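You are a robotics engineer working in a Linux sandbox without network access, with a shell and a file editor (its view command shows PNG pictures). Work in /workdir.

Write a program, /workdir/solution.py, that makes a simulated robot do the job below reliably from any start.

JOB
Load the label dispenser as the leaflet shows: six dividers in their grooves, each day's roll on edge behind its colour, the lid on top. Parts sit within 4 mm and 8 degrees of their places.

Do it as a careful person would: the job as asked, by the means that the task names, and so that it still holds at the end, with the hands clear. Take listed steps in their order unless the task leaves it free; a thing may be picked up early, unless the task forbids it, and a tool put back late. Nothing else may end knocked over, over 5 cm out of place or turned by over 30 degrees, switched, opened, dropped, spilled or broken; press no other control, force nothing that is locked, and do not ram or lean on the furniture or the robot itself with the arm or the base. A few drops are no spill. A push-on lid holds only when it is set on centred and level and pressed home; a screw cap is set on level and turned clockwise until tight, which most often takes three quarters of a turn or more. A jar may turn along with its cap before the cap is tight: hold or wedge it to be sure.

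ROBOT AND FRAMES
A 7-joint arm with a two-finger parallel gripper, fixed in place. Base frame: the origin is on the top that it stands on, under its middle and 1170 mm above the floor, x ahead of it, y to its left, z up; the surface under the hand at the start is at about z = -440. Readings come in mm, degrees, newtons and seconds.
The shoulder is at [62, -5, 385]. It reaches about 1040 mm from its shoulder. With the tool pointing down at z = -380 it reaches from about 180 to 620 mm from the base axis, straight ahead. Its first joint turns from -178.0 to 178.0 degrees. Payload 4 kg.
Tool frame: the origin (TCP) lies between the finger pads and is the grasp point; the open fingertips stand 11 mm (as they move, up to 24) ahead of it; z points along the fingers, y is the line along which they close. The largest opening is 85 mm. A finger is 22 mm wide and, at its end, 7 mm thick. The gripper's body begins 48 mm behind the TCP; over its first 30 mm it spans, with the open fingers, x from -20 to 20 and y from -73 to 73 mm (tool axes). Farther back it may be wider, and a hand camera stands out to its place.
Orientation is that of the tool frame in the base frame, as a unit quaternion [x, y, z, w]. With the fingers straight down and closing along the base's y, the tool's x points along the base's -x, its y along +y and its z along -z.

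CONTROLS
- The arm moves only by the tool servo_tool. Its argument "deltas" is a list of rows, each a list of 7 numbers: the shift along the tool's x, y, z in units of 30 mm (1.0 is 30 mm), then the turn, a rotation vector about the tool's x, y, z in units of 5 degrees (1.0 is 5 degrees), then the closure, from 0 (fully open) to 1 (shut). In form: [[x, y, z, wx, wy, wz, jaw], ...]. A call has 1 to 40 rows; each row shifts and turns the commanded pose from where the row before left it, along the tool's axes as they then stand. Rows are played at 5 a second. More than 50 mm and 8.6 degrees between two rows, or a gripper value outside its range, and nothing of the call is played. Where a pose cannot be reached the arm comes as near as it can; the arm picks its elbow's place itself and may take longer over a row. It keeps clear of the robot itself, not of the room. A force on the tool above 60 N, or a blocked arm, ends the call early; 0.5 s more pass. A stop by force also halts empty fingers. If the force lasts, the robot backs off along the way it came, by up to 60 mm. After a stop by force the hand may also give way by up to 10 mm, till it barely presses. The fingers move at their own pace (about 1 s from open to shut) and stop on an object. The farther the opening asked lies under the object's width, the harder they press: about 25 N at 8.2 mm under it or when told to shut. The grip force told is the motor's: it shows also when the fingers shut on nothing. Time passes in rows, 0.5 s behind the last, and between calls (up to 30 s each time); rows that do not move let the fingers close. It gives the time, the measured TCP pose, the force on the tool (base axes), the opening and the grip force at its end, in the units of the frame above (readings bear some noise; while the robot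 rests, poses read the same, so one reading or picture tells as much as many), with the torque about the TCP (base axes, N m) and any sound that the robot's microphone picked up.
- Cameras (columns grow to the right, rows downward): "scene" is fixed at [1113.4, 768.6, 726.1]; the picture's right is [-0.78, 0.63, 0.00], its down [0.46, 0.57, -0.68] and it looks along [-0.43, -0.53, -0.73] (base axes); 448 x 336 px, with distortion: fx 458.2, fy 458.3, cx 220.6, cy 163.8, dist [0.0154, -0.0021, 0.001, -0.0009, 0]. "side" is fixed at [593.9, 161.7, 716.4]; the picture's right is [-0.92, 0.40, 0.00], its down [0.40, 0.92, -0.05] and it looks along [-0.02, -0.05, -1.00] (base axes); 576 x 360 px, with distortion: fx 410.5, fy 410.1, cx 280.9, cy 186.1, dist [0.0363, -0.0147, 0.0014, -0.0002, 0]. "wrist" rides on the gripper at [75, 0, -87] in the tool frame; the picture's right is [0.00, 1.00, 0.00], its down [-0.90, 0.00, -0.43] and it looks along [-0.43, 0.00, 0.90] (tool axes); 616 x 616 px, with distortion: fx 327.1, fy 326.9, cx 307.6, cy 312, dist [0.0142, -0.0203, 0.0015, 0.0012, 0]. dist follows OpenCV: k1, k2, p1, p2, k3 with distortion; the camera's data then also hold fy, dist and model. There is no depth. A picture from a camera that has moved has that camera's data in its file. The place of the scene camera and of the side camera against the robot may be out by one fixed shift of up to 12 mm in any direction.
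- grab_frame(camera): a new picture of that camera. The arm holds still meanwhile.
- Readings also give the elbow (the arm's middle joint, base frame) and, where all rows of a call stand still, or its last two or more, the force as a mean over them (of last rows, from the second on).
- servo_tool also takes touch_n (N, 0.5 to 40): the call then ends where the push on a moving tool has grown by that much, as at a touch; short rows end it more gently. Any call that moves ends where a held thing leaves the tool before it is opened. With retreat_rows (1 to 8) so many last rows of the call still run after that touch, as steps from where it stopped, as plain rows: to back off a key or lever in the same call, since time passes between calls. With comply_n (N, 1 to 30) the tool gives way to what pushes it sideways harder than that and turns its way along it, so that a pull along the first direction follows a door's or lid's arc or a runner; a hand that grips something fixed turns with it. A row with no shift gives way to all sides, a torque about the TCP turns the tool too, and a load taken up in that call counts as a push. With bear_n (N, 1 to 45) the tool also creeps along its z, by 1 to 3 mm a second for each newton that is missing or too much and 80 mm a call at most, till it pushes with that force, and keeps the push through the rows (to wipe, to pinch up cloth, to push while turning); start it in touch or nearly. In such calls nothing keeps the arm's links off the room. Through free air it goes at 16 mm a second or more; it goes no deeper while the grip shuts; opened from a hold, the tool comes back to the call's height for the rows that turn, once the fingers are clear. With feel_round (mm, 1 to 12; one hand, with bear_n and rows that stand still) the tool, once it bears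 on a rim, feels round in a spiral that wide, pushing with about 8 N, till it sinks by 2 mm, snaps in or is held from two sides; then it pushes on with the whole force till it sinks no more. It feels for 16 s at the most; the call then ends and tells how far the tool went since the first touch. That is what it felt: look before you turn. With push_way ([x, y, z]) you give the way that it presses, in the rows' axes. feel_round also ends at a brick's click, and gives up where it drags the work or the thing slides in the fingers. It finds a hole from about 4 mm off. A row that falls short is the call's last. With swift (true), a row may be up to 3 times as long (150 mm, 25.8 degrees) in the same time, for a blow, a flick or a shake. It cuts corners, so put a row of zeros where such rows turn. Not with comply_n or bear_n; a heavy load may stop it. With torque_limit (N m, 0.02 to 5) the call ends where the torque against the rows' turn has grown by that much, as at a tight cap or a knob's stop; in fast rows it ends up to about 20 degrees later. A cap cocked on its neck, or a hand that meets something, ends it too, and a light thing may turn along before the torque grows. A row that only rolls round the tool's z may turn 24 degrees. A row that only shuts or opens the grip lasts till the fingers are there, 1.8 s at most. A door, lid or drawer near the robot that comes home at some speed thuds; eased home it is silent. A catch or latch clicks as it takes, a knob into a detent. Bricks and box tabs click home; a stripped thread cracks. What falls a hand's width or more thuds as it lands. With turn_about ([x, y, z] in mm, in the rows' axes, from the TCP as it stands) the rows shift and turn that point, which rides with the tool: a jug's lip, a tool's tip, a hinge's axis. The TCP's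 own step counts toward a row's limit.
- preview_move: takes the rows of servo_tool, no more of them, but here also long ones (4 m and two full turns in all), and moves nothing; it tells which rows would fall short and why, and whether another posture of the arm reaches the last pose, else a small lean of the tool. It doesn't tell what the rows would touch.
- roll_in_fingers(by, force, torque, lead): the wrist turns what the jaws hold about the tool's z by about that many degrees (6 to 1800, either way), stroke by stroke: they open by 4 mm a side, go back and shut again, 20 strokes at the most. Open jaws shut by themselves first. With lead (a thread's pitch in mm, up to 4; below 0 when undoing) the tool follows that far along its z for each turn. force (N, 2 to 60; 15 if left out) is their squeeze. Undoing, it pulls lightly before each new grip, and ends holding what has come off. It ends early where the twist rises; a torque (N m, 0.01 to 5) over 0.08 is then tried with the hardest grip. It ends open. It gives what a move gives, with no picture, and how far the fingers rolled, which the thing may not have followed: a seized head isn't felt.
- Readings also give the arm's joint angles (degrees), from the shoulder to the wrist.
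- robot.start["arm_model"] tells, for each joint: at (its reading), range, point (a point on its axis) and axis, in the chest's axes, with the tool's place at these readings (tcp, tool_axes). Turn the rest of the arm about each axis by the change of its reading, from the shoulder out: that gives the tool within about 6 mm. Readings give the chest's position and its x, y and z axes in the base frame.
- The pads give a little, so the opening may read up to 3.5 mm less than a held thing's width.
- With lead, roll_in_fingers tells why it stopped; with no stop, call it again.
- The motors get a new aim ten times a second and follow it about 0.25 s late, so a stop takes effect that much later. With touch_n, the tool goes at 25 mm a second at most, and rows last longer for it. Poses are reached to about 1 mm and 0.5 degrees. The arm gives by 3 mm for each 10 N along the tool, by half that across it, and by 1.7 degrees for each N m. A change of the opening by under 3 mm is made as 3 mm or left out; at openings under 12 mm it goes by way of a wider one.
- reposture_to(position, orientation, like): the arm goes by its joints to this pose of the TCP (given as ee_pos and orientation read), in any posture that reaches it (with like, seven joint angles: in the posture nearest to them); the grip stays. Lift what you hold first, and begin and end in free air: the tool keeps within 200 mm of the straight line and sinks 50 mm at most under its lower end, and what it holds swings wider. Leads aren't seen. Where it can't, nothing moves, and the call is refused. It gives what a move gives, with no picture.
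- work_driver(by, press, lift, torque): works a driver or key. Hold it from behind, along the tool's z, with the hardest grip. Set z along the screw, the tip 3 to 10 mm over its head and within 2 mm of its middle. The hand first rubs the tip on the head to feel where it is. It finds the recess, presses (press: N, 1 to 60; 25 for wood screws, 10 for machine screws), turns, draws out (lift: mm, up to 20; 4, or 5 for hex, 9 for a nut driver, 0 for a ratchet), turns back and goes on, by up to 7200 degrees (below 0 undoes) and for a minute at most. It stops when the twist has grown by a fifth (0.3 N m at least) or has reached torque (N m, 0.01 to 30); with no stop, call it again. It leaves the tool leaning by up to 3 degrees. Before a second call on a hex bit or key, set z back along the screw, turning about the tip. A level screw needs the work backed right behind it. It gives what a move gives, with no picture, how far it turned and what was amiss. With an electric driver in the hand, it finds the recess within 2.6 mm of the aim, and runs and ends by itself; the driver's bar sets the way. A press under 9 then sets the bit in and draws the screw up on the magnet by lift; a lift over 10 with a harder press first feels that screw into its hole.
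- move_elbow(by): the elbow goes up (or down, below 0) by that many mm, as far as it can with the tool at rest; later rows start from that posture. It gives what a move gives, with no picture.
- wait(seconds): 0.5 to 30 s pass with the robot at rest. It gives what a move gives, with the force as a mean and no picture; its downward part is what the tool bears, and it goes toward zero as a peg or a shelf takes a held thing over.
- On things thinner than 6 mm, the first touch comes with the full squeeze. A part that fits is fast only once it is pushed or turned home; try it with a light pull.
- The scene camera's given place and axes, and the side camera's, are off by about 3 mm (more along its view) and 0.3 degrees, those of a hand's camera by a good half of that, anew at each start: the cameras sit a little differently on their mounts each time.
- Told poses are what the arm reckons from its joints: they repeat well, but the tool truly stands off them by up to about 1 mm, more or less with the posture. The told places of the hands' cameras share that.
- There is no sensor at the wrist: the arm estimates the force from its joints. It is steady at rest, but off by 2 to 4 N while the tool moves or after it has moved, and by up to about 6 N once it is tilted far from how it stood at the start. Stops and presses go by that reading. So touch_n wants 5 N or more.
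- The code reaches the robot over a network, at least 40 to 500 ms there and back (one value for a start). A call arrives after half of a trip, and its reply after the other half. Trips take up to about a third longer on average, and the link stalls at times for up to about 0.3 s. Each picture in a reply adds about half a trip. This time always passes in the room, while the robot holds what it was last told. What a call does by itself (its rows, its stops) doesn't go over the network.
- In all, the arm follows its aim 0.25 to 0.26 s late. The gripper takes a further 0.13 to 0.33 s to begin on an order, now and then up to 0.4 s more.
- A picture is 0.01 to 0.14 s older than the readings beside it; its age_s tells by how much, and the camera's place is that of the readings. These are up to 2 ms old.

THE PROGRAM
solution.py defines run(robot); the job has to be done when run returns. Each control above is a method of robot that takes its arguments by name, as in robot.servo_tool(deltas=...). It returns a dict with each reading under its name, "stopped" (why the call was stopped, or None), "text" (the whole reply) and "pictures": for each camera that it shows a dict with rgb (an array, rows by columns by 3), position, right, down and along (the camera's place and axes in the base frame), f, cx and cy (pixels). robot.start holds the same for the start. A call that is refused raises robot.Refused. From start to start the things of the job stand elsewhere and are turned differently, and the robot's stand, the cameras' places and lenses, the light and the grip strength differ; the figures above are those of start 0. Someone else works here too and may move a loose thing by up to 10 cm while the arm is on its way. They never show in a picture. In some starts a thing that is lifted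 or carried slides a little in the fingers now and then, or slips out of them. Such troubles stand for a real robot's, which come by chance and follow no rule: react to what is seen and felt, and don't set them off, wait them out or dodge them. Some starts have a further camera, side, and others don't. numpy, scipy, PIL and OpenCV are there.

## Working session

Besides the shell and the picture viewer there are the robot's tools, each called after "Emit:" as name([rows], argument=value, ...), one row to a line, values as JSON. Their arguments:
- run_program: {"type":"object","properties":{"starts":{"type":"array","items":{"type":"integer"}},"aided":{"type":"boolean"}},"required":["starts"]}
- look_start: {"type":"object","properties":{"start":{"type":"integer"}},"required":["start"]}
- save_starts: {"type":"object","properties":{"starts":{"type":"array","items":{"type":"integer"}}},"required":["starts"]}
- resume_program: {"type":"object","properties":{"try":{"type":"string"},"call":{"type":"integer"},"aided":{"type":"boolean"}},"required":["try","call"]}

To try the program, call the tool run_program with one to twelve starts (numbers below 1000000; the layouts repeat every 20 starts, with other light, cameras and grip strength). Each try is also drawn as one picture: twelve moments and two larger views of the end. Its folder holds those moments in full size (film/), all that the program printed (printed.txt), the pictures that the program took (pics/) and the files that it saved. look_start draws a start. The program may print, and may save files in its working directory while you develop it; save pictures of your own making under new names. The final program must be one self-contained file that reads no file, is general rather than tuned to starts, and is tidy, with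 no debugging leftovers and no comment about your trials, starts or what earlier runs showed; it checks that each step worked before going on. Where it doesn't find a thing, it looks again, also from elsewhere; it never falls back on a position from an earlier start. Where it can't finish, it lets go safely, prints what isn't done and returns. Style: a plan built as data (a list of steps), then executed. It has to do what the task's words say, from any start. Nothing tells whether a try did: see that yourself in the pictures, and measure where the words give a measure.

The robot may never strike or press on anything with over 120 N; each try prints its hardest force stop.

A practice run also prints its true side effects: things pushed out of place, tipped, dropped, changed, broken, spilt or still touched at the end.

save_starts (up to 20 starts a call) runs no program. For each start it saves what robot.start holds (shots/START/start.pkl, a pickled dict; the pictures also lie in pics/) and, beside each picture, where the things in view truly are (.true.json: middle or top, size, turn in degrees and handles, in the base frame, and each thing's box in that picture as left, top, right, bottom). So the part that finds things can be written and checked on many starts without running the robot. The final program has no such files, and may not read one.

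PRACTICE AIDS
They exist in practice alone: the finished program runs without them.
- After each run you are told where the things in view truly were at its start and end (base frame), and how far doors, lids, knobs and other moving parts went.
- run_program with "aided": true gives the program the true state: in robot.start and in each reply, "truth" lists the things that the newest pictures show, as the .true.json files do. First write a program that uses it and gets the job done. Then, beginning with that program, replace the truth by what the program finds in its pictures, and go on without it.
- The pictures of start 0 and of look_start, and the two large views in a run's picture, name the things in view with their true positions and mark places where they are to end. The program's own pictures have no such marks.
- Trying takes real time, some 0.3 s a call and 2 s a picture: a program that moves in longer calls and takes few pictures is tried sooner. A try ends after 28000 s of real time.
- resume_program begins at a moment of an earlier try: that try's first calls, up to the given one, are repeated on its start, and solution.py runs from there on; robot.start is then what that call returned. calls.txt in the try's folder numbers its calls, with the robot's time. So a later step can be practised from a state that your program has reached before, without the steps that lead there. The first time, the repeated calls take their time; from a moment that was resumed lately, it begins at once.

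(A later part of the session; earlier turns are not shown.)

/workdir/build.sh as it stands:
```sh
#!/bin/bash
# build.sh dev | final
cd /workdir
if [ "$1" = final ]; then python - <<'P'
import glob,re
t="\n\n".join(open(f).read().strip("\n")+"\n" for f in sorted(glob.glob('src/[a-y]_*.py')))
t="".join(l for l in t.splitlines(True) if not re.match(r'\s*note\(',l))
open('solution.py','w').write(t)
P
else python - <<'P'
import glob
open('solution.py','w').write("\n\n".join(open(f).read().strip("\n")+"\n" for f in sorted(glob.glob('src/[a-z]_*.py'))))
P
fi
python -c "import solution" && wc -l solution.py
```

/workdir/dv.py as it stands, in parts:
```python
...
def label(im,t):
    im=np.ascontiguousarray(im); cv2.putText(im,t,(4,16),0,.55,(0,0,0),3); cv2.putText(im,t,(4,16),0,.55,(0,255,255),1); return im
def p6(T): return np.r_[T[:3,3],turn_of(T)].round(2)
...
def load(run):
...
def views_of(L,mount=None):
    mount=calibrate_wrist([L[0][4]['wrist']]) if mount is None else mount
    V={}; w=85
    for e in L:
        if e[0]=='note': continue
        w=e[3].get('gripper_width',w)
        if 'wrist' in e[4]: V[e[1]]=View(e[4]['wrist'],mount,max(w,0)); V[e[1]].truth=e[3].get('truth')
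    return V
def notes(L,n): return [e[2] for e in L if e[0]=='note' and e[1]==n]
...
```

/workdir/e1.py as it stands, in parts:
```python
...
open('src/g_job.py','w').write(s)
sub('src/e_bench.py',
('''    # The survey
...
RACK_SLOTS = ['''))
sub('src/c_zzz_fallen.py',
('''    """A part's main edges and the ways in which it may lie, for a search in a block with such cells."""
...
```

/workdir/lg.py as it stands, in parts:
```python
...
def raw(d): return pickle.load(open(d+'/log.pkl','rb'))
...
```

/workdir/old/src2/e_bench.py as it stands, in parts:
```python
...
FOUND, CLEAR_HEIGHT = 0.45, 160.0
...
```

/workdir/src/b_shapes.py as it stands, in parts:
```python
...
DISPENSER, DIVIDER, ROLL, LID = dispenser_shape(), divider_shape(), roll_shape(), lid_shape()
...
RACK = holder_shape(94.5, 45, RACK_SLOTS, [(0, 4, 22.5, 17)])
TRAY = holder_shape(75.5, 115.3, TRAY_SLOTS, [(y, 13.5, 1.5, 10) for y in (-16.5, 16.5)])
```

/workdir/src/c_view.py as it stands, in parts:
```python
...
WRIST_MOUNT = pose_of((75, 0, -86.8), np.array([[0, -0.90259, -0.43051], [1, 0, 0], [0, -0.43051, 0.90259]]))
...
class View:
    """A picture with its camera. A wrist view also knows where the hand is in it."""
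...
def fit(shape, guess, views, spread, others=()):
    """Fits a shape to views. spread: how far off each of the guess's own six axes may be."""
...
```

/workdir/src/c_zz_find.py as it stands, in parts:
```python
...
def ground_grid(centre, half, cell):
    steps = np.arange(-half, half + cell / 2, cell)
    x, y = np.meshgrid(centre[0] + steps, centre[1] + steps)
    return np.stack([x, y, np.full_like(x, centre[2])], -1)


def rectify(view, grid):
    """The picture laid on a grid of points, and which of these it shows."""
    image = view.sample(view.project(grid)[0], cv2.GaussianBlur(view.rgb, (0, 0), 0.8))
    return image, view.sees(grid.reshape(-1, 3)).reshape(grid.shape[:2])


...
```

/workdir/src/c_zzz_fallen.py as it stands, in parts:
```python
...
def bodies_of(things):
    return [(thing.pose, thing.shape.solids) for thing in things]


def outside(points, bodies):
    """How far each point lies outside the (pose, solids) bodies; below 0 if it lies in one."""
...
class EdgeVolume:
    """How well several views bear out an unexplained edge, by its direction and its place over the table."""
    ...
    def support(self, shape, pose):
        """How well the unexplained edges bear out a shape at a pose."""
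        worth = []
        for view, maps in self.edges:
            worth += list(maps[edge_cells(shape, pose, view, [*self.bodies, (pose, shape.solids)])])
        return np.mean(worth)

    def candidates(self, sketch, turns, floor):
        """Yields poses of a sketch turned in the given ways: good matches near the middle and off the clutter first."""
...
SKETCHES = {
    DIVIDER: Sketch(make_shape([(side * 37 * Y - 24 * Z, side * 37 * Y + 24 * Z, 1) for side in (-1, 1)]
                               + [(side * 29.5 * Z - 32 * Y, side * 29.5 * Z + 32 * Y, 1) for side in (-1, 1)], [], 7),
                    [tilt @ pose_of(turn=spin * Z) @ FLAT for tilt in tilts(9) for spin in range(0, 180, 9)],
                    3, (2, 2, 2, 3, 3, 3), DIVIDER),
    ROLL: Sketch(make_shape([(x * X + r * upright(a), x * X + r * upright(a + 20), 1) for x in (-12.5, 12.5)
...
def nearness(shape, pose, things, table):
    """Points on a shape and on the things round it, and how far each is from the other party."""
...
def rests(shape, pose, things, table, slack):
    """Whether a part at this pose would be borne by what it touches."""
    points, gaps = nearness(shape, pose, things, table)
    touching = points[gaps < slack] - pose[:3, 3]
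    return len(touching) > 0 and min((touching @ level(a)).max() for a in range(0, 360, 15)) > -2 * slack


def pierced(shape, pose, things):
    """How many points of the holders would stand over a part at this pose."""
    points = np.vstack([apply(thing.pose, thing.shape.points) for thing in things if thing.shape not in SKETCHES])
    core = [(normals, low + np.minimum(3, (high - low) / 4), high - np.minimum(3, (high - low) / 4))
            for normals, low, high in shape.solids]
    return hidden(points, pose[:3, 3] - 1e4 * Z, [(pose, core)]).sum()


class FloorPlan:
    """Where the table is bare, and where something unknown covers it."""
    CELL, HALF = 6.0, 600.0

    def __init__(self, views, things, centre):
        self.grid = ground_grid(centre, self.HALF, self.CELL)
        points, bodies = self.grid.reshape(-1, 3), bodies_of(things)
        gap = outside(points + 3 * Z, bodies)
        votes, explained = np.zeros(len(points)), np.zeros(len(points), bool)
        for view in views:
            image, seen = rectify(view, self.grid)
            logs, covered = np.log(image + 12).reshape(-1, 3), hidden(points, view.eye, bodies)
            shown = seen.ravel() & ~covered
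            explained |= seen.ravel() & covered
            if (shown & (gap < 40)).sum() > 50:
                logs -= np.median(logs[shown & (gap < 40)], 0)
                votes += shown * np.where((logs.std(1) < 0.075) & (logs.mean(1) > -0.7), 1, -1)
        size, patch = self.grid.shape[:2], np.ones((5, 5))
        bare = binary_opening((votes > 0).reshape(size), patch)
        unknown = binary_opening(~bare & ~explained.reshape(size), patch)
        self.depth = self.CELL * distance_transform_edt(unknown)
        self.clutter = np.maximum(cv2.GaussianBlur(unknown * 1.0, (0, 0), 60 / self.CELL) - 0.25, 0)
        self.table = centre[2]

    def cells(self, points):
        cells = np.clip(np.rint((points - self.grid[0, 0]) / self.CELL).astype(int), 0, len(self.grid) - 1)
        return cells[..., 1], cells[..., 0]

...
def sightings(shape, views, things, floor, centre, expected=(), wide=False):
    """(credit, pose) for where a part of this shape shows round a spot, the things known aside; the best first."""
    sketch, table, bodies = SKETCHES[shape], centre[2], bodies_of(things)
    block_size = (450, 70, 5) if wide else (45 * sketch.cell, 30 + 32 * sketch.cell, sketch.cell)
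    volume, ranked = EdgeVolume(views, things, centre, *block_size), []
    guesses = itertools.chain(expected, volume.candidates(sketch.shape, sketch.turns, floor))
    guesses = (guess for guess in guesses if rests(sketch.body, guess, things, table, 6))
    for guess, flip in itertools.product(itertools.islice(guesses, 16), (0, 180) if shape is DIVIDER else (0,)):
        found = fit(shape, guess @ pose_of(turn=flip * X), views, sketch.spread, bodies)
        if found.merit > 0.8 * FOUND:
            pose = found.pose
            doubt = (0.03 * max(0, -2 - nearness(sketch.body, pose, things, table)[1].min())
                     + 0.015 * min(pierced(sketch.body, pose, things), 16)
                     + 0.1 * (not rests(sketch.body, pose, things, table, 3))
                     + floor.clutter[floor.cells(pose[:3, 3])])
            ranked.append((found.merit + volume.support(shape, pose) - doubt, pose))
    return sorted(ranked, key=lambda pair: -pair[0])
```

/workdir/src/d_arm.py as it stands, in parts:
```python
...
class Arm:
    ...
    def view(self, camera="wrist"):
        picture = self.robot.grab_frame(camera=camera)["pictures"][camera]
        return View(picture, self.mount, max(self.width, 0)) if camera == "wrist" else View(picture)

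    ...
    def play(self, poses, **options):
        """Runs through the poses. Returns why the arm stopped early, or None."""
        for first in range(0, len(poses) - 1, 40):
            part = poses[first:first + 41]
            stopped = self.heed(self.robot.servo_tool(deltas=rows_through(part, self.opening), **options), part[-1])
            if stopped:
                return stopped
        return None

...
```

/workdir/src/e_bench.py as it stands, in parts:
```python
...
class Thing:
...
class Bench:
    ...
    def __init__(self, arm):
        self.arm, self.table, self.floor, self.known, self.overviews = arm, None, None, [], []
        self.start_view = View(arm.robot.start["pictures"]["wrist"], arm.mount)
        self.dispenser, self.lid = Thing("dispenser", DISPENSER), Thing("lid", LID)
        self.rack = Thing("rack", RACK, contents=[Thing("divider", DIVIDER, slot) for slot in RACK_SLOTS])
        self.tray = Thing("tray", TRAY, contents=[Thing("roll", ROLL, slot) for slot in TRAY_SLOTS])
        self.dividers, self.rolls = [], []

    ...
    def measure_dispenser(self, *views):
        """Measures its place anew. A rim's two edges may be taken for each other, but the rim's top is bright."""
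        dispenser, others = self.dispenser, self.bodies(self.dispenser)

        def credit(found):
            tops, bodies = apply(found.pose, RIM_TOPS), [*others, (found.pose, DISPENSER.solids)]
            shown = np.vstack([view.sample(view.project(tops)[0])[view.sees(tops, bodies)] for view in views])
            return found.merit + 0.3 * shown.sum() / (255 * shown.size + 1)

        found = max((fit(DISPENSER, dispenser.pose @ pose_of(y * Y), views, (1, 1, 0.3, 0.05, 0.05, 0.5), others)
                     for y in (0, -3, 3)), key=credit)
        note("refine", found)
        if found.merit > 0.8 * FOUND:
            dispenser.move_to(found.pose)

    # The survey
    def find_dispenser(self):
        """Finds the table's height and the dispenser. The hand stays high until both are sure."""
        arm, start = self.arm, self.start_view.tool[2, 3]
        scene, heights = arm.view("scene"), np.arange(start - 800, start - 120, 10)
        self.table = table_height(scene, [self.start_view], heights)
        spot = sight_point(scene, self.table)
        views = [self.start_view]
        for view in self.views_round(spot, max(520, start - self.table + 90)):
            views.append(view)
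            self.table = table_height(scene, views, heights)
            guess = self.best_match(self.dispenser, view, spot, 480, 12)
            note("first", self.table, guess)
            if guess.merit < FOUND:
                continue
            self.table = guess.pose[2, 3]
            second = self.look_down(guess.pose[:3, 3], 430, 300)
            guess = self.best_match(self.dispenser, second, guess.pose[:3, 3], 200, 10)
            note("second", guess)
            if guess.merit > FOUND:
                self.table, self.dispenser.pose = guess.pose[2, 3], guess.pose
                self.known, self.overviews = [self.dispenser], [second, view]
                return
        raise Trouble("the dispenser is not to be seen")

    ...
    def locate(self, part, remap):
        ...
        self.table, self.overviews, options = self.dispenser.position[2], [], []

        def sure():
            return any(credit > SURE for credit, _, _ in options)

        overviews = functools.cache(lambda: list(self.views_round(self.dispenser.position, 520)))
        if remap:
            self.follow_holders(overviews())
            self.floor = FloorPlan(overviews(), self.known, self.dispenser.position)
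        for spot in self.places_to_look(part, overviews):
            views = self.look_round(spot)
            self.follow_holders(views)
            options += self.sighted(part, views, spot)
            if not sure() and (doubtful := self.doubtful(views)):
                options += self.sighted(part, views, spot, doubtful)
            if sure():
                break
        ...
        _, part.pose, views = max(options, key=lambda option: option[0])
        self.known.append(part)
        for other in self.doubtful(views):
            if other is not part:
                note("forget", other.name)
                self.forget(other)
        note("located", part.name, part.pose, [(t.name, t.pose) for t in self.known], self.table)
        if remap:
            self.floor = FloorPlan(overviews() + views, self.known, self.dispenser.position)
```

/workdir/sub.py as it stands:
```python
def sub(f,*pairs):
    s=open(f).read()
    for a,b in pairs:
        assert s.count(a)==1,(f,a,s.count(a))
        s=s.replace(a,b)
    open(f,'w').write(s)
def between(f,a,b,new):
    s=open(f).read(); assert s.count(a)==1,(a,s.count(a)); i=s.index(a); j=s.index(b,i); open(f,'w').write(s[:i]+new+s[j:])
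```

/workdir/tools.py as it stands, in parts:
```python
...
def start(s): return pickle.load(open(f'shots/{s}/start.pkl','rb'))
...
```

View /workdir/runs/035_start118/film.png

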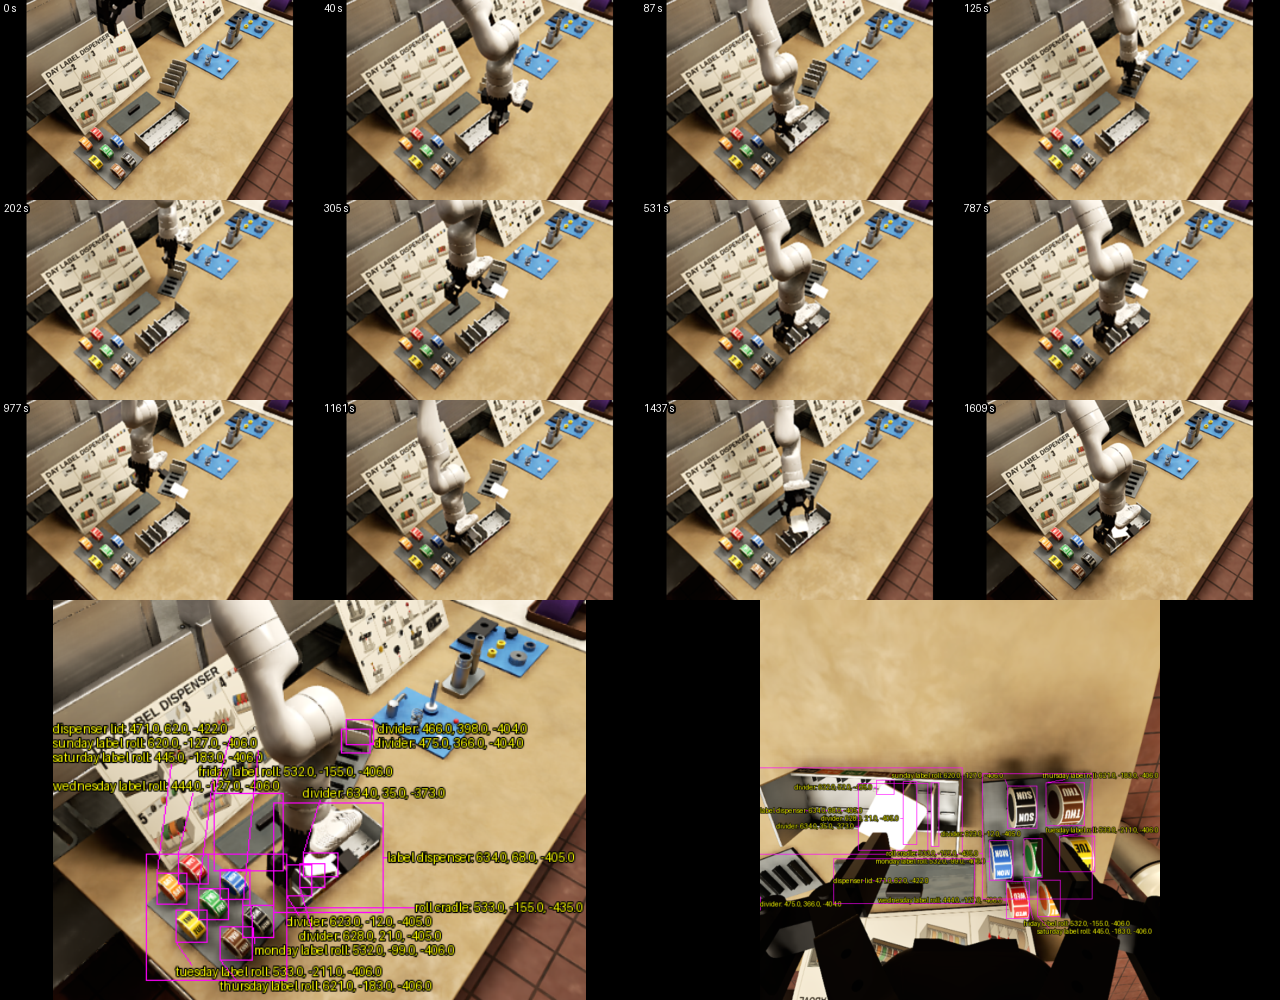

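```bash
cd /workdir; python lg.py 035/118 122 200 sighting | cut -c1-150 | head -50;  python lg.py 035/118 495 620 step,TROUBLE,transfer,located,gripped,"set down",loose,drag | cut -c1-170; cat > q19.py <<'E'
from lg import *
import collections
from multiprocessing import Pool
def one(d):
    try: L=raw(d)
    except Exception: return []
    out=[]; astray=False; step=''
    for e in L:
        if e[0]!='note': continue
        a=e[2]
        if a[0]=='step': step=a[1]
        if a[0]=='located': astray=True
        if a[0]=='gripped':
            if 'divider' in step and a[1]<10: out.append((astray,round(a[1],1),d[5:]))
            astray=False
    return out
if __name__=='__main__':
    with Pool(4) as p: R=sum(p.map(one,sorted(glob.glob('runs/02[0-9]*')+glob.glob('runs/03*'))),[])
    for ast in (0,1): print(ast,sorted(collections.Counter(w for a,w,d in R if a==ast).items()))
    print([(w,d) for a,w,d in R if w>3.2])
E
python q19.py
```

```text
122 >> stopped in row 5: the held thing left the tool; the commanded pose is now the measured one []
154 sighting divider 0.48 [491.1, 259.2, -429.6, -10.4, 72.1, 14.6]
154 sighting divider 0.48 [491.4, 259.6, -428.0, 136.5, 19.1, -100.2]
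154 sighting divider 0.48 [491.1, 259.2, -428.8, -10.3, 70.7, 14.5]
154 sighting divider 0.48 [491.4, 259.7, -427.6, 138.0, 20.0, -99.5]
154 sighting divider 0.27 [508.9, 272.3, -432.4, -126.0, -19.8, -112.1]
154 sighting divider 0.25 [509.6, 273.0, -428.7, -120.1, -21.0, -120.6]
166 sighting divider 0.68 [610.7, -44.0, -401.8, -3.0, 1.4, 82.9]
166 sighting divider 0.68 [622.5, -12.5, -436.2, -63.8, 71.4, 62.3]
166 sighting divider 0.67 [610.6, -43.9, -401.9, 133.1, 117.7, -2.4]
166 sighting divider 0.66 [606.9, -73.3, -405.9, -5.6, 13.3, 89.4]
166 sighting divider 0.65 [604.6, -73.3, -406.4, 124.1, 123.8, -20.7]
166 sighting divider 0.63 [615.7, -49.2, -409.2, 132.4, 115.9, -10.7]
166 sighting divider 0.61 [615.5, -49.3, -410.0, -3.6, 8.0, 82.3]
166 sighting divider 0.56 [612.4, -47.1, -401.3, -7.6, 5.4, 82.6]
166 sighting divider 0.54 [623.3, -11.7, -434.7, 61.8, -72.0, 66.8]
166 sighting divider 0.51 [610.0, -37.6, -411.4, -126.5, -126.6, 2.7]
166 sighting divider 0.48 [618.7, -38.2, -412.7, 34.6, -45.9, 75.9]
166 sighting divider 0.47 [616.5, -47.6, -401.2, 131.0, 115.4, -10.0]
166 sighting divider 0.46 [609.8, -37.6, -411.2, 0.0, 1.1, 90.2]
166 sighting divider 0.45 [612.3, -74.5, -411.3, 120.0, 121.0, -12.6]
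166 sighting divider 0.45 [619.9, -38.5, -412.1, -103.3, -89.7, -50.1]
166 sighting divider 0.42 [610.1, -74.3, -410.1, -11.2, 8.1, 90.5]
166 sighting divider 0.41 [623.7, -48.9, -403.0, 67.7, 69.3, 57.1]
166 sighting divider 0.38 [633.7, -18.4, -416.1, 12.1, 123.0, -0.0]
166 sighting divider 0.38 [631.5, -19.0, -418.9, 11.2, 112.8, -2.2]
166 sighting divider 0.37 [633.6, -19.4, -415.6, -80.8, 2.8, 150.6]
166 sighting divider 0.36 [631.6, -18.9, -417.7, -90.9, 3.6, 143.8]
166 sighting divider 0.23 [624.0, -47.6, -391.4, -76.9, -59.0, 70.3]
182 sighting divider 0.45 [425.4, -118.7, -436.6, 127.9, 0.9, 126.1]
182 sighting divider 0.42 [425.3, -118.5, -436.8, -0.4, -89.6, 1.0]
182 sighting divider 0.41 [433.2, -110.7, -436.7, 69.4, -67.2, 68.6]
182 sighting divider 0.40 [432.7, -110.9, -436.6, -70.2, -70.6, -69.4]
182 sighting divider 0.38 [425.2, -117.5, -438.0, 3.8, 89.5, 2.8]
182 sighting divider 0.33 [425.2, -118.1, -437.9, -126.7, -2.4, 125.9]
198 sighting divider 0.56 [667.4, 8.5, -396.8, -34.2, 9.8, -4.7]
198 sighting divider 0.53 [667.2, 4.2, -393.8, 133.9, -4.9, -13.0]
198 sighting divider 0.52 [667.4, 9.8, -397.8, 150.1, -6.9, -12.8]
198 sighting divider 0.51 [667.6, 7.1, -393.6, -45.4, 10.3, -3.8]
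198 sighting divider 0.50 [670.9, 34.9, -395.0, -34.4, 9.5, -4.5]
198 sighting divider 0.45 [670.3, 32.3, -397.0, 145.0, -5.9, -12.6]
198 sighting divider 0.39 [673.8, 45.0, -392.1, -52.1, 12.8, -2.4]
198 sighting divider 0.38 [669.3, 24.6, -396.0, 123.7, -3.9, -12.7]
198 sighting divider 0.38 [673.6, 44.4, -392.6, 127.3, -2.9, -15.4]
198 sighting divider 0.33 [665.4, -0.8, -402.7, 123.7, -3.5, -12.7]
198 sighting divider 0.32 [667.3, 14.1, -401.8, 128.4, -3.9, -13.0]
198 sighting divider 0.31 [669.4, 26.8, -397.8, -54.0, 10.6, -3.3]
198 sighting divider 0.24 [674.0, 59.1, -401.4, 122.3, -2.5, -15.0]
537 located divider [552.1, 283.3, -428.3, 86.7, -50.6, 68.0] [[dispenser [638.0, 66.6, -442.1, 0.0, 0.0, 82.2]] [tray [533.6, -155.9, -440.6, 0.0, 0.0, 90.1]] [Thursday 
537 transfer divider 215.58 0 60.00 [542.4, 280.0, -409.6, -172.9, -21.8, -22.6] [633.6, 34.9, -375.6, 40.7, -83.2, 40.7] [622.1, 43.9, -360.1, 156.2, -53.6, 41.9]
543 gripped 60.10
550 loose <0.55 n89 [633.8, 34.4, -335.9, 57.7]> [0.1, -1.2, -0.0, 0.7, 2.8, 0.5]
552 set down [0.5, 0.1, -1.1, 0.2, 0.2, -0.0]
0 [(2.6, 13), (2.7, 65), (2.8, 81), (2.9, 89), (3.3, 1)]
1 [(0.0, 7), (2.6, 1), (2.7, 12), (2.8, 13), (2.9, 17), (3.1, 2), (3.2, 2), (3.3, 1), (3.6, 1), (4.0, 4), (4.3, 1), (4.4, 1), (5.6, 1), (5.7, 1), (6.4, 1)]
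[(6.4, '021_start5'), (5.6, '021_start5'), (5.7, '024_start4'), (4.3, '024_start4'), (4.0, '032_start118'), (3.6, '032_start118'), (3.3, '032_start136'), (4.4, '035_start118'), (4.0, '035_start118'), (4.0, '035_start118'), (4.0, '035_start118'), (3.3, '035_start145')]
```

```bash
cd /workdir; cat > q20.py <<'E'
from dv import *
L=load('runs/035_start118'); V=views_of(L)
ns=[n for n in sorted(V) if 122<n<=200]; print(ns)
ims=[label(cv2.resize(V[n].rgb.astype(np.uint8),(400,400),interpolation=cv2.INTER_AREA),str(n)) for n in ns[:20]]
while len(ims)%4: ims.append(0*ims[0])
Image.fromarray(np.vstack([np.hstack(ims[i:i+4]) for i in range(0,len(ims),4)])).save('v/a.png')
E
python q20.py
```

```text
[128, 132, 136, 140, 144, 146, 150, 154, 156, 158, 162, 166, 170, 174, 178, 182, 186, 190, 194, 198]
```

View /workdir/v/a.png

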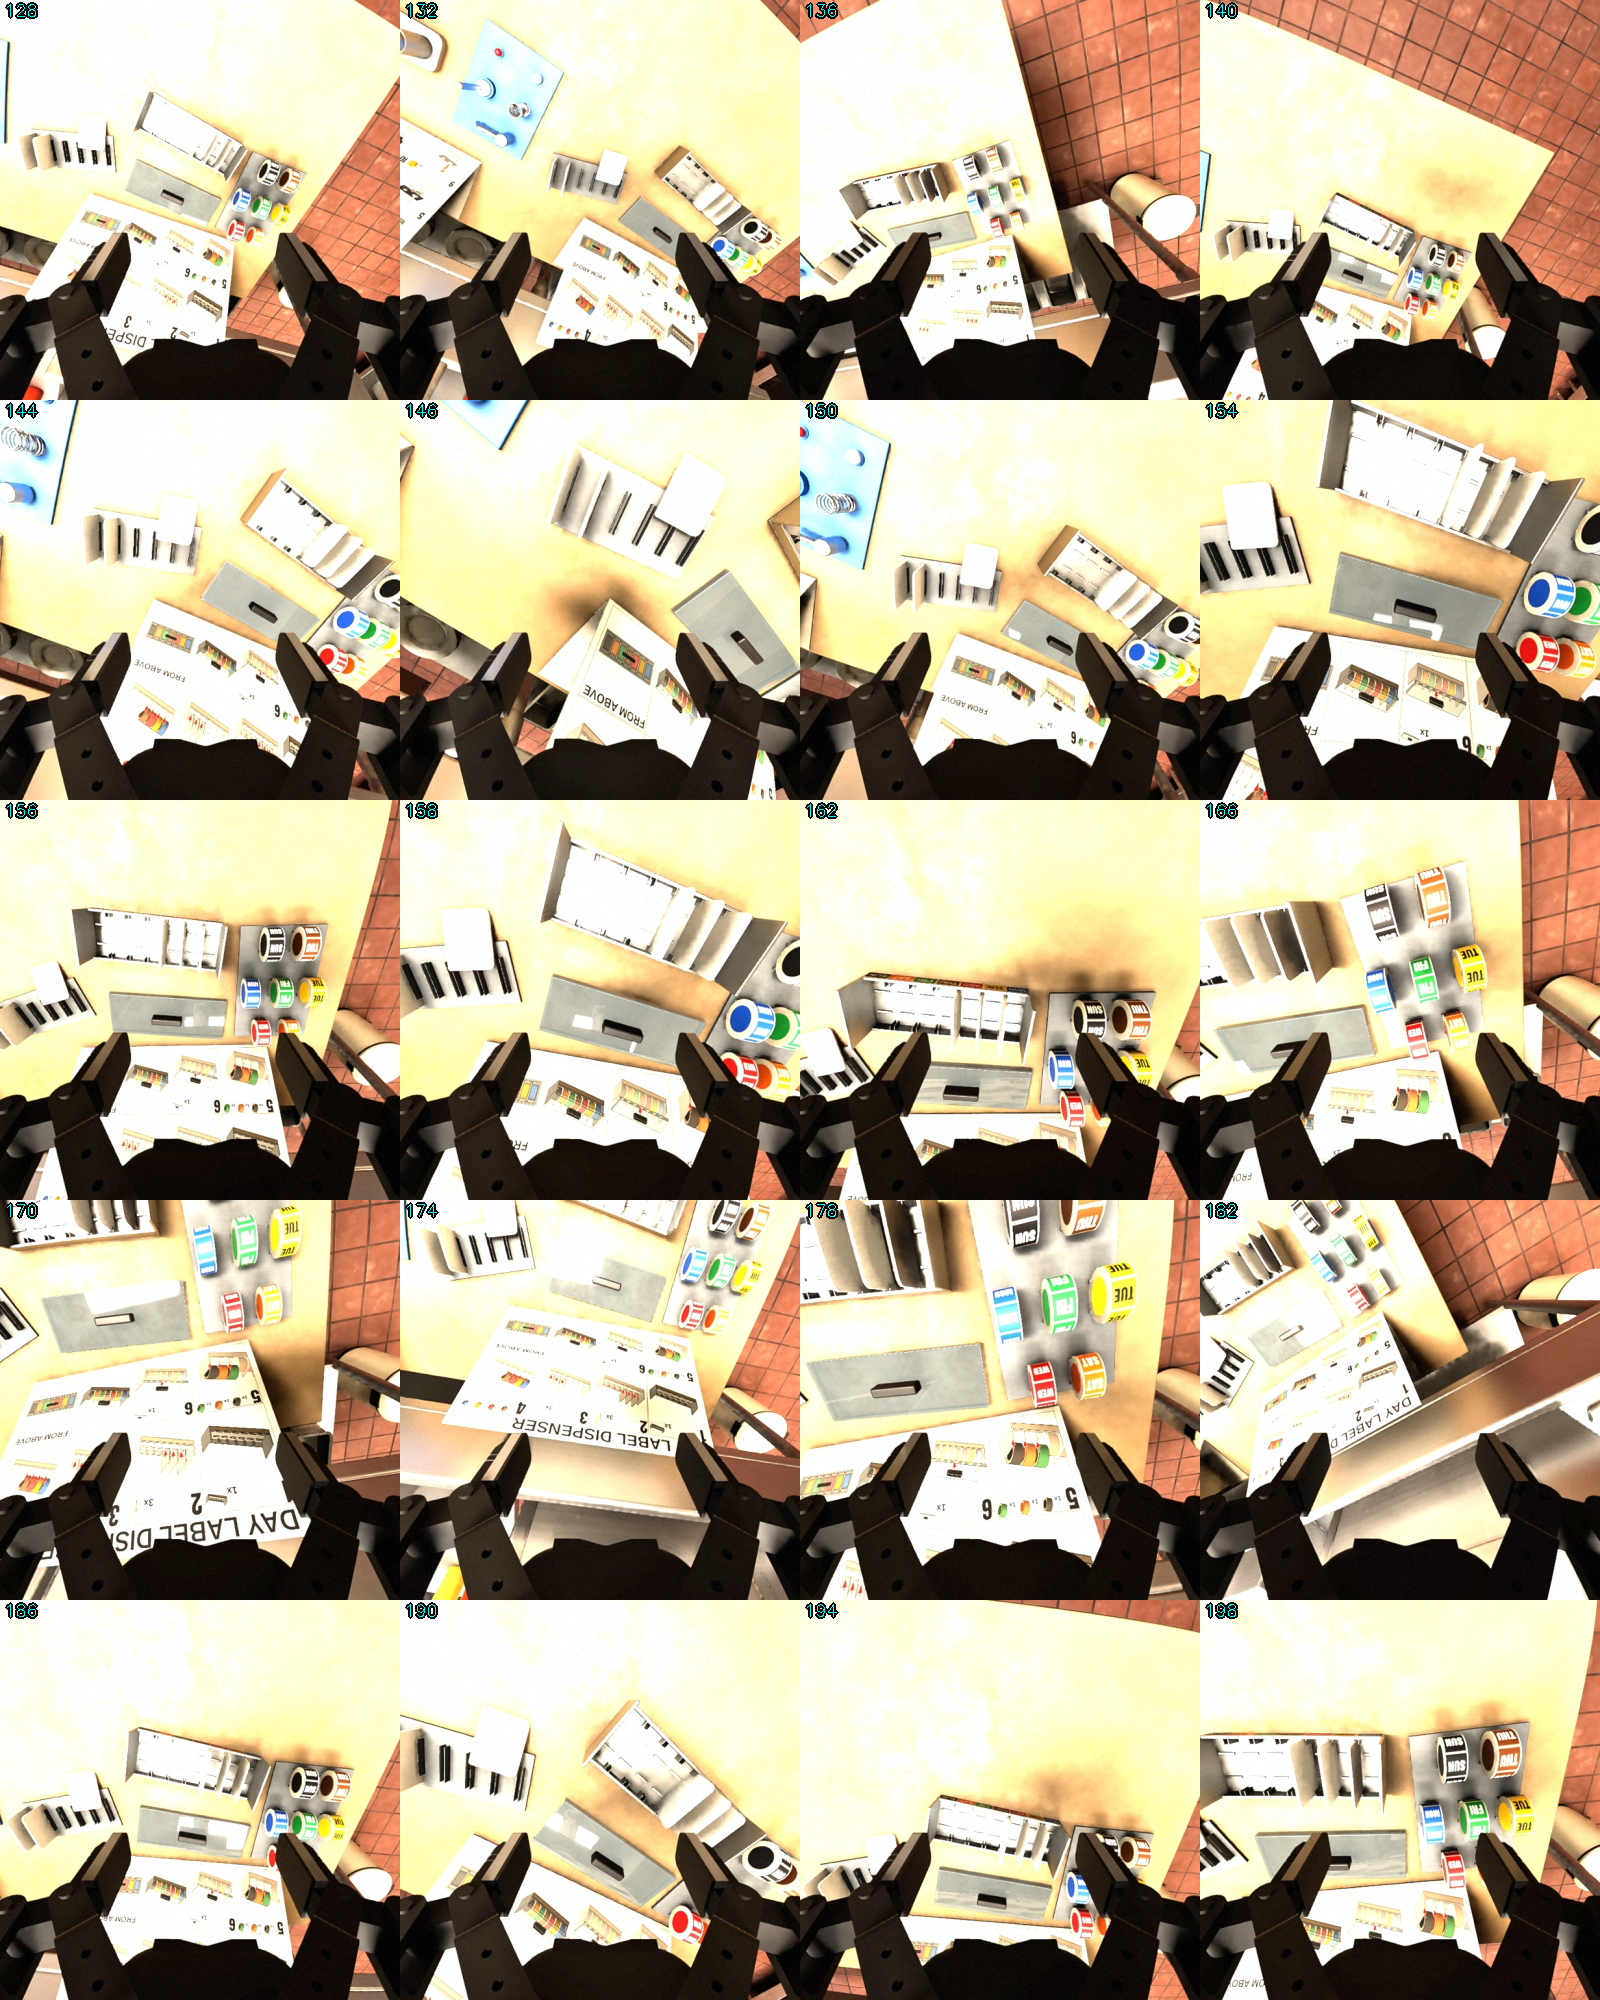

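```bash
cd /workdir; python lg.py 032/118 0 900 located,gripped,TROUBLE | cut -c1-110 | grep -B2 -A2 -E "gripped (4.0|3.6)"; python lg.py 024/4 0 900 located,gripped,TROUBLE | cut -c1-110 | grep -B2 -A2 -E "gripped (4.3|5.7)"; cat > q21.py <<'E'
from dv import *
import time
L=load('runs/035_start118'); V=views_of(L)
ov=[V[n] for n in (128,132,136,140)]; cl=[V[n] for n in (144,146,150,154)]
loc=[a for a in notes(L,198) if a[0]=='located'][0]
SH={'dispenser':DISPENSER,'tray':TRAY,'rack':RACK,'lid':LID,'divider':DIVIDER}
things=[Thing(n,SH.get(n,ROLL),p) for n,p in loc[3][:-1]]
D=things[0].pose; table=loc[4]
floor=FloorPlan(ov,things,D[:3,3])
true=[a for a in notes(L,537) if a[0]=='located'][0][2]
f=fit(DIVIDER,true,cl,(2,2,2,3,3,3),bodies_of(things)); print(f.merit,p6(f.pose)); true=f.pose
spot=np.r_[L and [e for e in L if e[0]=='servo_tool' and e[1]==122][0][3]['ee_pos'][:2],table]; print(spot)
vol=EdgeVolume(cl,things,spot,135,126,3)
print('support',vol.support(DIVIDER,true),'clutter',floor.clutter[floor.cells(true[:3,3])],'rests',rests(DIVIDER,true,things,table,6),rests(DIVIDER,true,things,table,3),nearness(DIVIDER,true,things,table)[1].min(),pierced(DIVIDER,true,things))
sk=SKETCHES[DIVIDER]
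for k,g in enumerate(itertools.islice(vol.candidates(sk.shape,sk.turns,floor),30)):
    print(k,p6(g),rests(DIVIDER,g,things,table,6),round(vol.support(DIVIDER,g),2),floor.clutter[floor.cells(g[:3,3])].round(2))
im=rectify(ov[0],floor.grid)[0].astype(np.uint8)
im2=im.copy(); im2[floor.depth>0]//=2
im3=np.repeat((floor.clutter*400).clip(0,255).astype(np.uint8)[...,None],3,2)
Image.fromarray(cv2.resize(np.hstack([im,im2,im3]),None,fx=2.5,fy=2.5,interpolation=cv2.INTER_NEAREST)).save('v/a.png')
E
python q21.py
```

```text
194 TROUBLE the divider does not sit in its place
267 located divider [614.6, -17.2, -400.8, -4.0, -10.4, 78.5] [[dispenser [630.8, 64.8, -442.2, 0.0, 0.0, 83.1
270 gripped 4.00
284 TROUBLE the divider does not sit in its place
329 located divider [615.8, -14.8, -402.3, -4.6, -8.2, 86.5] [[dispenser [627.2, 63.9, -442.7, 0.0, 0.0, 82.8]
335 gripped 3.60
349 TROUBLE the divider does not sit in its place
405 located divider [614.7, -16.5, -398.9, -11.3, -16.0, 81.6] [[dispenser [630.6, 63.0, -442.2, 0.0, 0.0, 82.
258 TROUBLE the arm stopped: test drop
287 located divider [623.1, 18.4, -399.0, 43.9, -5.4, 97.4] [[dispenser [628.7, 52.4, -441.0, 0.0, 0.0, 95.6]]
293 gripped 5.70
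295 TROUBLE the fingers missed the divider
327 located divider [622.3, 18.3, -399.0, 44.2, -5.2, 97.0] [[dispenser [628.5, 52.4, -441.1, 0.0, 0.0, 95.6]]
333 gripped 4.30
357 located divider [424.0, 334.8, -410.4, 0.4, 0.2, 30.6] [[dispenser [628.9, 52.5, -441.6, 0.0, 0.0, 95.7]] 
363 gripped 2.70
0.5661870441827528 [ 551.96  283.54 -428.7    85.31  -49.63   68.97]
[ 540.1         234.9        -442.07957596]
support 0.5000317 clutter 0.1861377426004887 rests True False 2.1040902164251634 0
0 [ 594.1   147.9  -409.08    1.06   13.42  170.5 ] True 0.27 0.0
1 [ 594.1   150.9  -400.08    0.      0.    171.  ] True 0.3 0.0
2 [ 594.1   156.9  -400.08    9.65  122.59  122.59] True 0.28 0.0
3 [ 594.1   153.9  -412.08    0.      0.    171.  ] True 0.25 0.0
4 [ 594.1   147.9  -391.08   14.02  178.19   14.02] True 0.28 0.0
5 [ 594.1   150.9  -394.08    1.06   13.42  170.5 ] True 0.25 0.0
6 [ 594.1   144.9  -403.08   13.57  172.48   41.41] True 0.26 0.0
7 [ 594.1   144.9  -406.08   14.02  178.19   14.02] True 0.29 0.0
8 [ 594.1   135.9  -412.08    0.      0.    171.  ] True 0.29 0.0
9 [ 594.1   150.9  -385.08    0.      0.    171.  ] True 0.27 0.0
10 [ 531.1   237.9  -400.08    0.     -0.    117.  ] True 0.19 0.0
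11 [ 594.1   138.9  -406.08    1.06   13.42  170.5 ] True 0.24 0.0
12 [ 594.1   141.9  -394.08   13.84  175.86   27.85] True 0.24 0.0
13 [ 522.1   249.9  -409.08  -24.5    19.95  107.19] True 0.12 0.0
14 [ 594.1   141.9  -388.08    0.      0.    171.  ] True 0.25 0.0
15 [ 540.1   243.9  -400.08   54.33   88.65   88.65] True 0.19 0.01
16 [ 594.1   153.9  -379.08    8.84  112.31  131.5 ] True 0.26 0.0
17 [ 597.1   162.9  -382.08   10.4   132.19  112.9 ] True 0.19 0.0
18 [ 591.1   150.9  -391.08  -13.42    1.06  170.5 ] True 0.16 0.0
19 [ 594.1   159.9  -394.08   10.4   132.19  112.9 ] True 0.23 0.0
20 [ 549.1   225.9  -397.08  -81.66   78.03  -18.84] False 0.19 0.0
21 [ 534.1   237.9  -391.08    0.     -0.    117.  ] True 0.17 0.0
22 [ 594.1   144.9  -382.08    9.65  122.59  122.59] True 0.22 0.0
23 [ 594.1   141.9  -385.08    2.11   26.77  168.99] True 0.25 0.0
24 [ 591.1   135.9  -400.08    7.98  101.41  139.59] True 0.27 0.0
25 [ 594.1   156.9  -388.08    9.65  122.59  122.59] True 0.26 0.0
26 [ 507.1   267.9  -427.08  -14.13   89.19   14.13] True 0.2 0.0
27 [ 606.1   156.9  -409.08  -11.79   19.55  -11.79] True 0.23 0.0
28 [ 624.1   147.9  -439.08 -122.59    9.65  122.59] True 0.4 0.0
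29 [ 489.1   264.9  -436.08  -11.33   80.75   16.31] True 0.22 0.0
```

View /workdir/v/a.png

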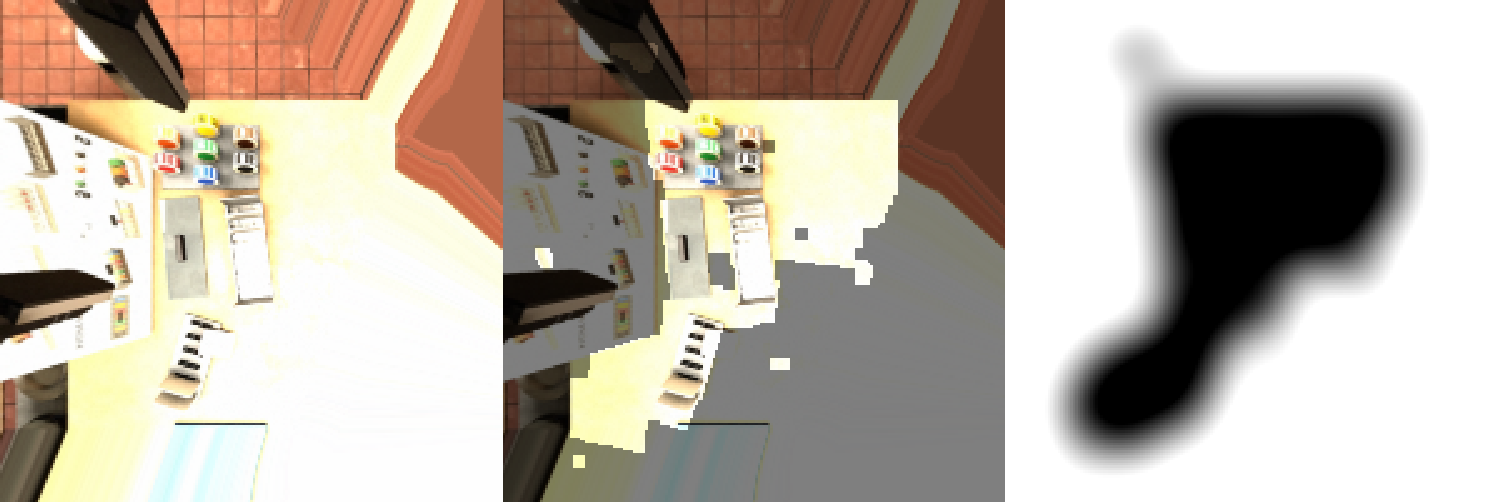

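```bash
cd /workdir; cp -r src old/src9; cat > e2.py <<'E'
from sub import *
sub('src/c_zzz_fallen.py',
('''    """Where the table is bare, and where something unknown covers it."""
''','''    """Where the table is bare, and where something unknown covers it.

    The views vote on each cell, but not where they are washed out. The scene picture only settles ties.
    """
'''),
('def __init__(self, views, things, centre):\n        self.grid = ground_grid(centre, self.HALF','def __init__(self, views, scene, things, centre):\n        self.grid = ground_grid(centre, self.HALF'),
('''        for view in views:
            image, seen = rectify(view, self.grid)
''','''        for view, weight in [(scene, 0.5)] + [(view, 1) for view in views]:
            image, seen = rectify(view, self.grid)
'''),
('''            explained |= seen.ravel() & covered
''','''            explained |= seen.ravel() & covered & (view is not scene)
'''),
('''                votes += shown * np.where((logs.std(1) < 0.075) & (logs.mean(1) > -0.7), 1, -1)
''','''                alike, washed_out = (logs.std(1) < 0.075) & (logs.mean(1) > -0.7), np.median(image, 2).ravel() > 248
                votes += weight * shown * np.where(alike, 1, washed_out - 1)
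'''),
('''class FloorPlan:''','''def is_wall(pose, things):
    """Whether what looks like a standing divider is a wall of something known."""
    return abs(pose[2, 0]) < 0.5 and outside(pose[None, :3, 3], bodies_of(things))[0] < 1.5


class FloorPlan:'''),
('''        if found.merit > 0.8 * FOUND:
            pose = found.pose
''','''        pose = found.pose
        if found.merit > 0.8 * FOUND and not (shape is DIVIDER and is_wall(pose, things)):
'''))
sub('src/e_bench.py',
('''        self.start_view = View(arm.robot.start["pictures"]["wrist"], arm.mount)
''','''        self.start_view, self.scene = View(arm.robot.start["pictures"]["wrist"], arm.mount), arm.view("scene")
'''),
('''        arm, start = self.arm, self.start_view.tool[2, 3]
        scene, heights = arm.view("scene"), np.arange(start - 800, start - 120, 10)
''','''        scene, start = self.scene, self.start_view.tool[2, 3]
        heights = np.arange(start - 800, start - 120, 10)
'''),
('FloorPlan(overviews(), self.known','FloorPlan(overviews(), self.scene, self.known'),
('FloorPlan(overviews() + views, self.known','FloorPlan(overviews() + views, self.scene, self.known'))
E
python e2.py; ./build.sh dev; grep -n "arm" src/e_bench.py | sed -n 1,60p | grep -n "find_dispenser" ; sed -n '/def find_dispenser/,/raise Trouble/p' src/e_bench.py
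cat > q22.py <<'E'
from dv import *
import sys
from multiprocessing import Pool
old={}
for f in sorted(glob.glob('old/src9/[a-c]_*.py')): exec(compile(open(f).read(),f,'exec'),old)
SH={'dispenser':DISPENSER,'tray':TRAY,'rack':RACK,'lid':LID,'divider':DIVIDER}
def one(d):
    try:
        R=pickle.load(open(d+'/log.pkl','rb'))
        if not any(e[0]=='note' and e[2][0]=='located' and len(e[2])>4 for e in R): return None
        L=load(d)
    except Exception as x: return None
    V=views_of(L)
    loc=[e for e in L if e[0]=='note' and e[2][0]=='located'][0]
    tr=[e[1] for e in L if e[0]=='note' and e[2][0]=='TROUBLE' and e[1]<loc[1]]
    if not tr: return None
    ns=[n for n in sorted(V) if tr[-1]<n<=loc[1]][:4]
    sc=[e[4]['scene'] for e in L if e[0]!='note' and 'scene' in e[4]]
    if not sc: return None
    scene=View(sc[0])
    things=[Thing(n,SH.get(n,ROLL),p) for n,p in loc[2][3][:-1]]
    D=things[0].pose; ov=[V[n] for n in ns]
    a=old['FloorPlan'](ov,things,D[:3,3]); b=FloorPlan(ov,scene,things,D[:3,3])
    im=rectify(ov[0],a.grid)[0].astype(np.uint8)
    A,B=a.depth>0,b.depth>0
    im[A&B]//=2; im[A&~B]=im[A&~B]*(.3,1,.3); im[~A&B]=im[~A&B]*(1,.2,.2)
    return (A!=B).mean(),label(cv2.resize(im,(300,300),interpolation=cv2.INTER_NEAREST),d[5:])
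if __name__=='__main__':
    with Pool(4) as p: R=[r for r in p.map(one,sorted(glob.glob('runs/02[0-9]*')+glob.glob('runs/03*'))) if r]
    print(len(R)); R.sort(key=lambda r:-r[0]); ims=[r[1] for r in R][:30]
    while len(ims)%6: ims.append(0*ims[0])
    Image.fromarray(np.vstack([np.hstack(ims[i:i+6]) for i in range(0,len(ims),6)])).save('v/a.png')
E
python q22.py
```

```text
2227 solution.py
    def find_dispenser(self):
        """Finds the table's height and the dispenser. The hand stays high until both are sure."""
        scene, start = self.scene, self.start_view.tool[2, 3]
        heights = np.arange(start - 800, start - 120, 10)
        self.table = table_height(scene, [self.start_view], heights)
        spot = sight_point(scene, self.table)
        views = [self.start_view]
        for view in self.views_round(spot, max(520, start - self.table + 90)):
            views.append(view)
            self.table = table_height(scene, views, heights)
            guess = self.best_match(self.dispenser, view, spot, 480, 12)
            note("first", self.table, guess)
            if guess.merit < FOUND:
                continue
            self.table = guess.pose[2, 3]
            second = self.look_down(guess.pose[:3, 3], 430, 300)
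            guess = self.best_match(self.dispenser, second, guess.pose[:3, 3], 200, 10)
            note("second", guess)
            if guess.merit > FOUND:
                self.table, self.dispenser.pose = guess.pose[2, 3], guess.pose
                self.known, self.overviews = [self.dispenser], [second, view]
                return
        raise Trouble("the dispenser is not to be seen")
Still running in the background as job /tmp/bash_jobs.1000/710573c00b34 (pid 10815).
```

View /workdir/v/a.png

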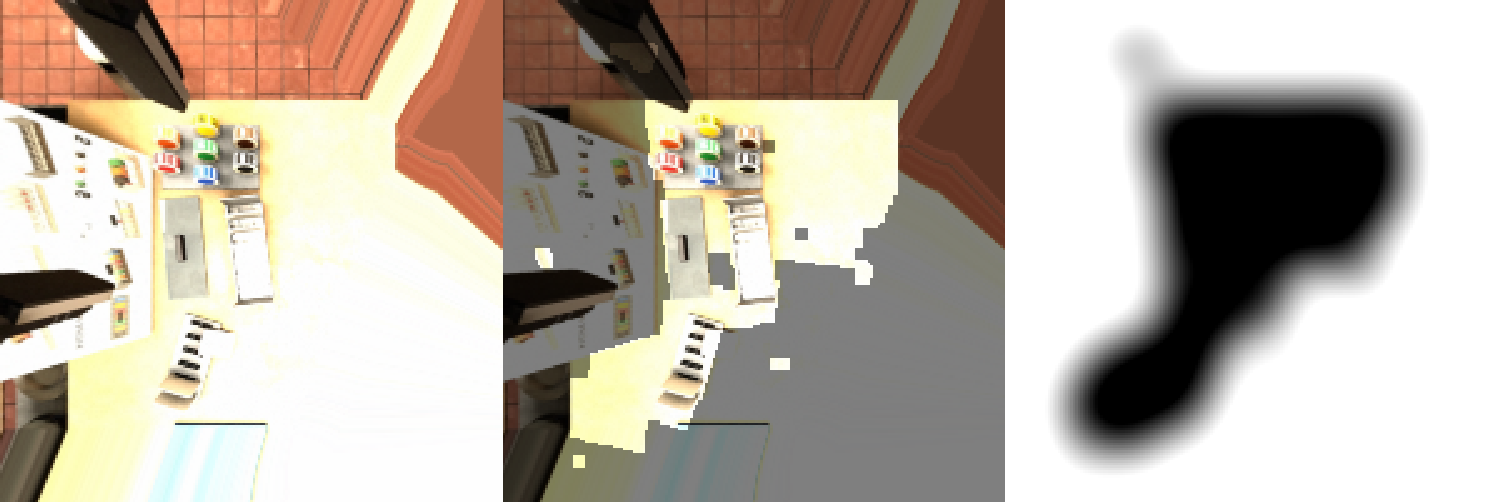

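```bash
cd /workdir; top -bn1 | head -14; kill -- -$(cat /tmp/bash_jobs.1000/710573c00b34/pid); free -g; nproc; du -sh runs
```

```text
top - 11:00:53 up 19:15,  0 users,  load average: 0.01, 0.84, 1.14
Tasks: 87 total, 1 running, 86 sleep, 0 d-sleep, 0 stopped, 0 zombie
%Cpu(s):  0.0 us,  2.4 sy,  0.0 ni, 97.6 id,  0.0 wa,  0.0 hi,  0.0 si,  0.0 st 
MiB Mem :   3984.7 total,   3288.3 free,    765.9 used,    108.8 buff/cache     
MiB Swap:      0.0 total,      0.0 free,      0.0 used.   3218.8 avail Mem 

  PID USER      PR  NI    VIRT    RES    SHR S  %CPU  %MEM     TIME+ COMMAND
10852 root      20   0       0      0      0 I   5.0   0.0   0:00.84 kdamond.0
    1 root      10 -10   66688  14860  10076 S   0.0   0.4   4:03.82 process_a+
    2 root      20   0       0      0      0 S   0.0   0.0   0:00.02 kthreadd
    3 root      20   0       0      0      0 S   0.0   0.0   0:00.00 pool_work+
    4 root       0 -20       0      0      0 I   0.0   0.0   0:00.00 kworker/R+
    5 root       0 -20       0      0      0 I   0.0   0.0   0:00.00 kworker/R+
    6 root       0 -20       0      0      0 I   0.0   0.0   0:00.00 kworker/R+
               total        used        free      shared  buff/cache   available
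Mem:               3           0           3           0           0           3
Swap:              0           0           0
2
11G	runs
```

```bash
cd /workdir; cat > q22.py <<'E'
from dv import *
import sys
old={}
for f in sorted(glob.glob('old/src9/[a-c]_*.py')): exec(compile(open(f).read(),f,'exec'),old)
SH={'dispenser':DISPENSER,'tray':TRAY,'rack':RACK,'lid':LID,'divider':DIVIDER}
def dec(p): return {**p,'rgb':cv2.imdecode(p['rgb'],1)}
def one(d):
    try: L=pickle.load(open(d+'/log.pkl','rb'))
    except Exception as x: return None
    locs=[e for e in L if e[0]=='note' and e[2][0]=='located' and len(e[2])>4]
    if not locs: return None
    loc=locs[0]
    tr=[e[1] for e in L if e[0]=='note' and e[2][0]=='TROUBLE' and e[1]<loc[1]]
    sc=[e[4]['scene'] for e in L if e[0]!='note' and 'scene' in e[4]]
    if not tr or not sc: return None
    ov=[View(dec(e[4]['wrist']),WRIST_MOUNT) for e in [e for e in L if e[0]=='grab_frame' and tr[-1]<e[1]<=loc[1]][:4]]
    scene=View(dec(sc[0]))
    things=[Thing(n,SH.get(n,ROLL),p) for n,p in loc[2][3][:-1]]
    D=things[0].pose
    a=old['FloorPlan'](ov,things,D[:3,3]); b=FloorPlan(ov,scene,things,D[:3,3])
    im=rectify(ov[0],a.grid)[0].astype(np.uint8)
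    A,B=a.depth>0,b.depth>0
    im[A&B]//=2; im[A&~B]=im[A&~B]*(.3,1,.3); im[~A&B]=im[~A&B]*(1,.2,.2)
    return (A!=B).mean(),label(cv2.resize(im,(300,300),interpolation=cv2.INTER_NEAREST),d[5:])
R=[r for r in map(one,sorted(glob.glob('runs/02[2-9]*')+glob.glob('runs/03*'))) if r]
print(len(R)); R.sort(key=lambda r:-r[0]); ims=[r[1] for r in R][:24]
while len(ims)%6: ims.append(0*ims[0])
Image.fromarray(np.vstack([np.hstack(ims[i:i+6]) for i in range(0,len(ims),6)])).save('v/b.png')
E
timeout 300 python q22.py
```

```text
27
```

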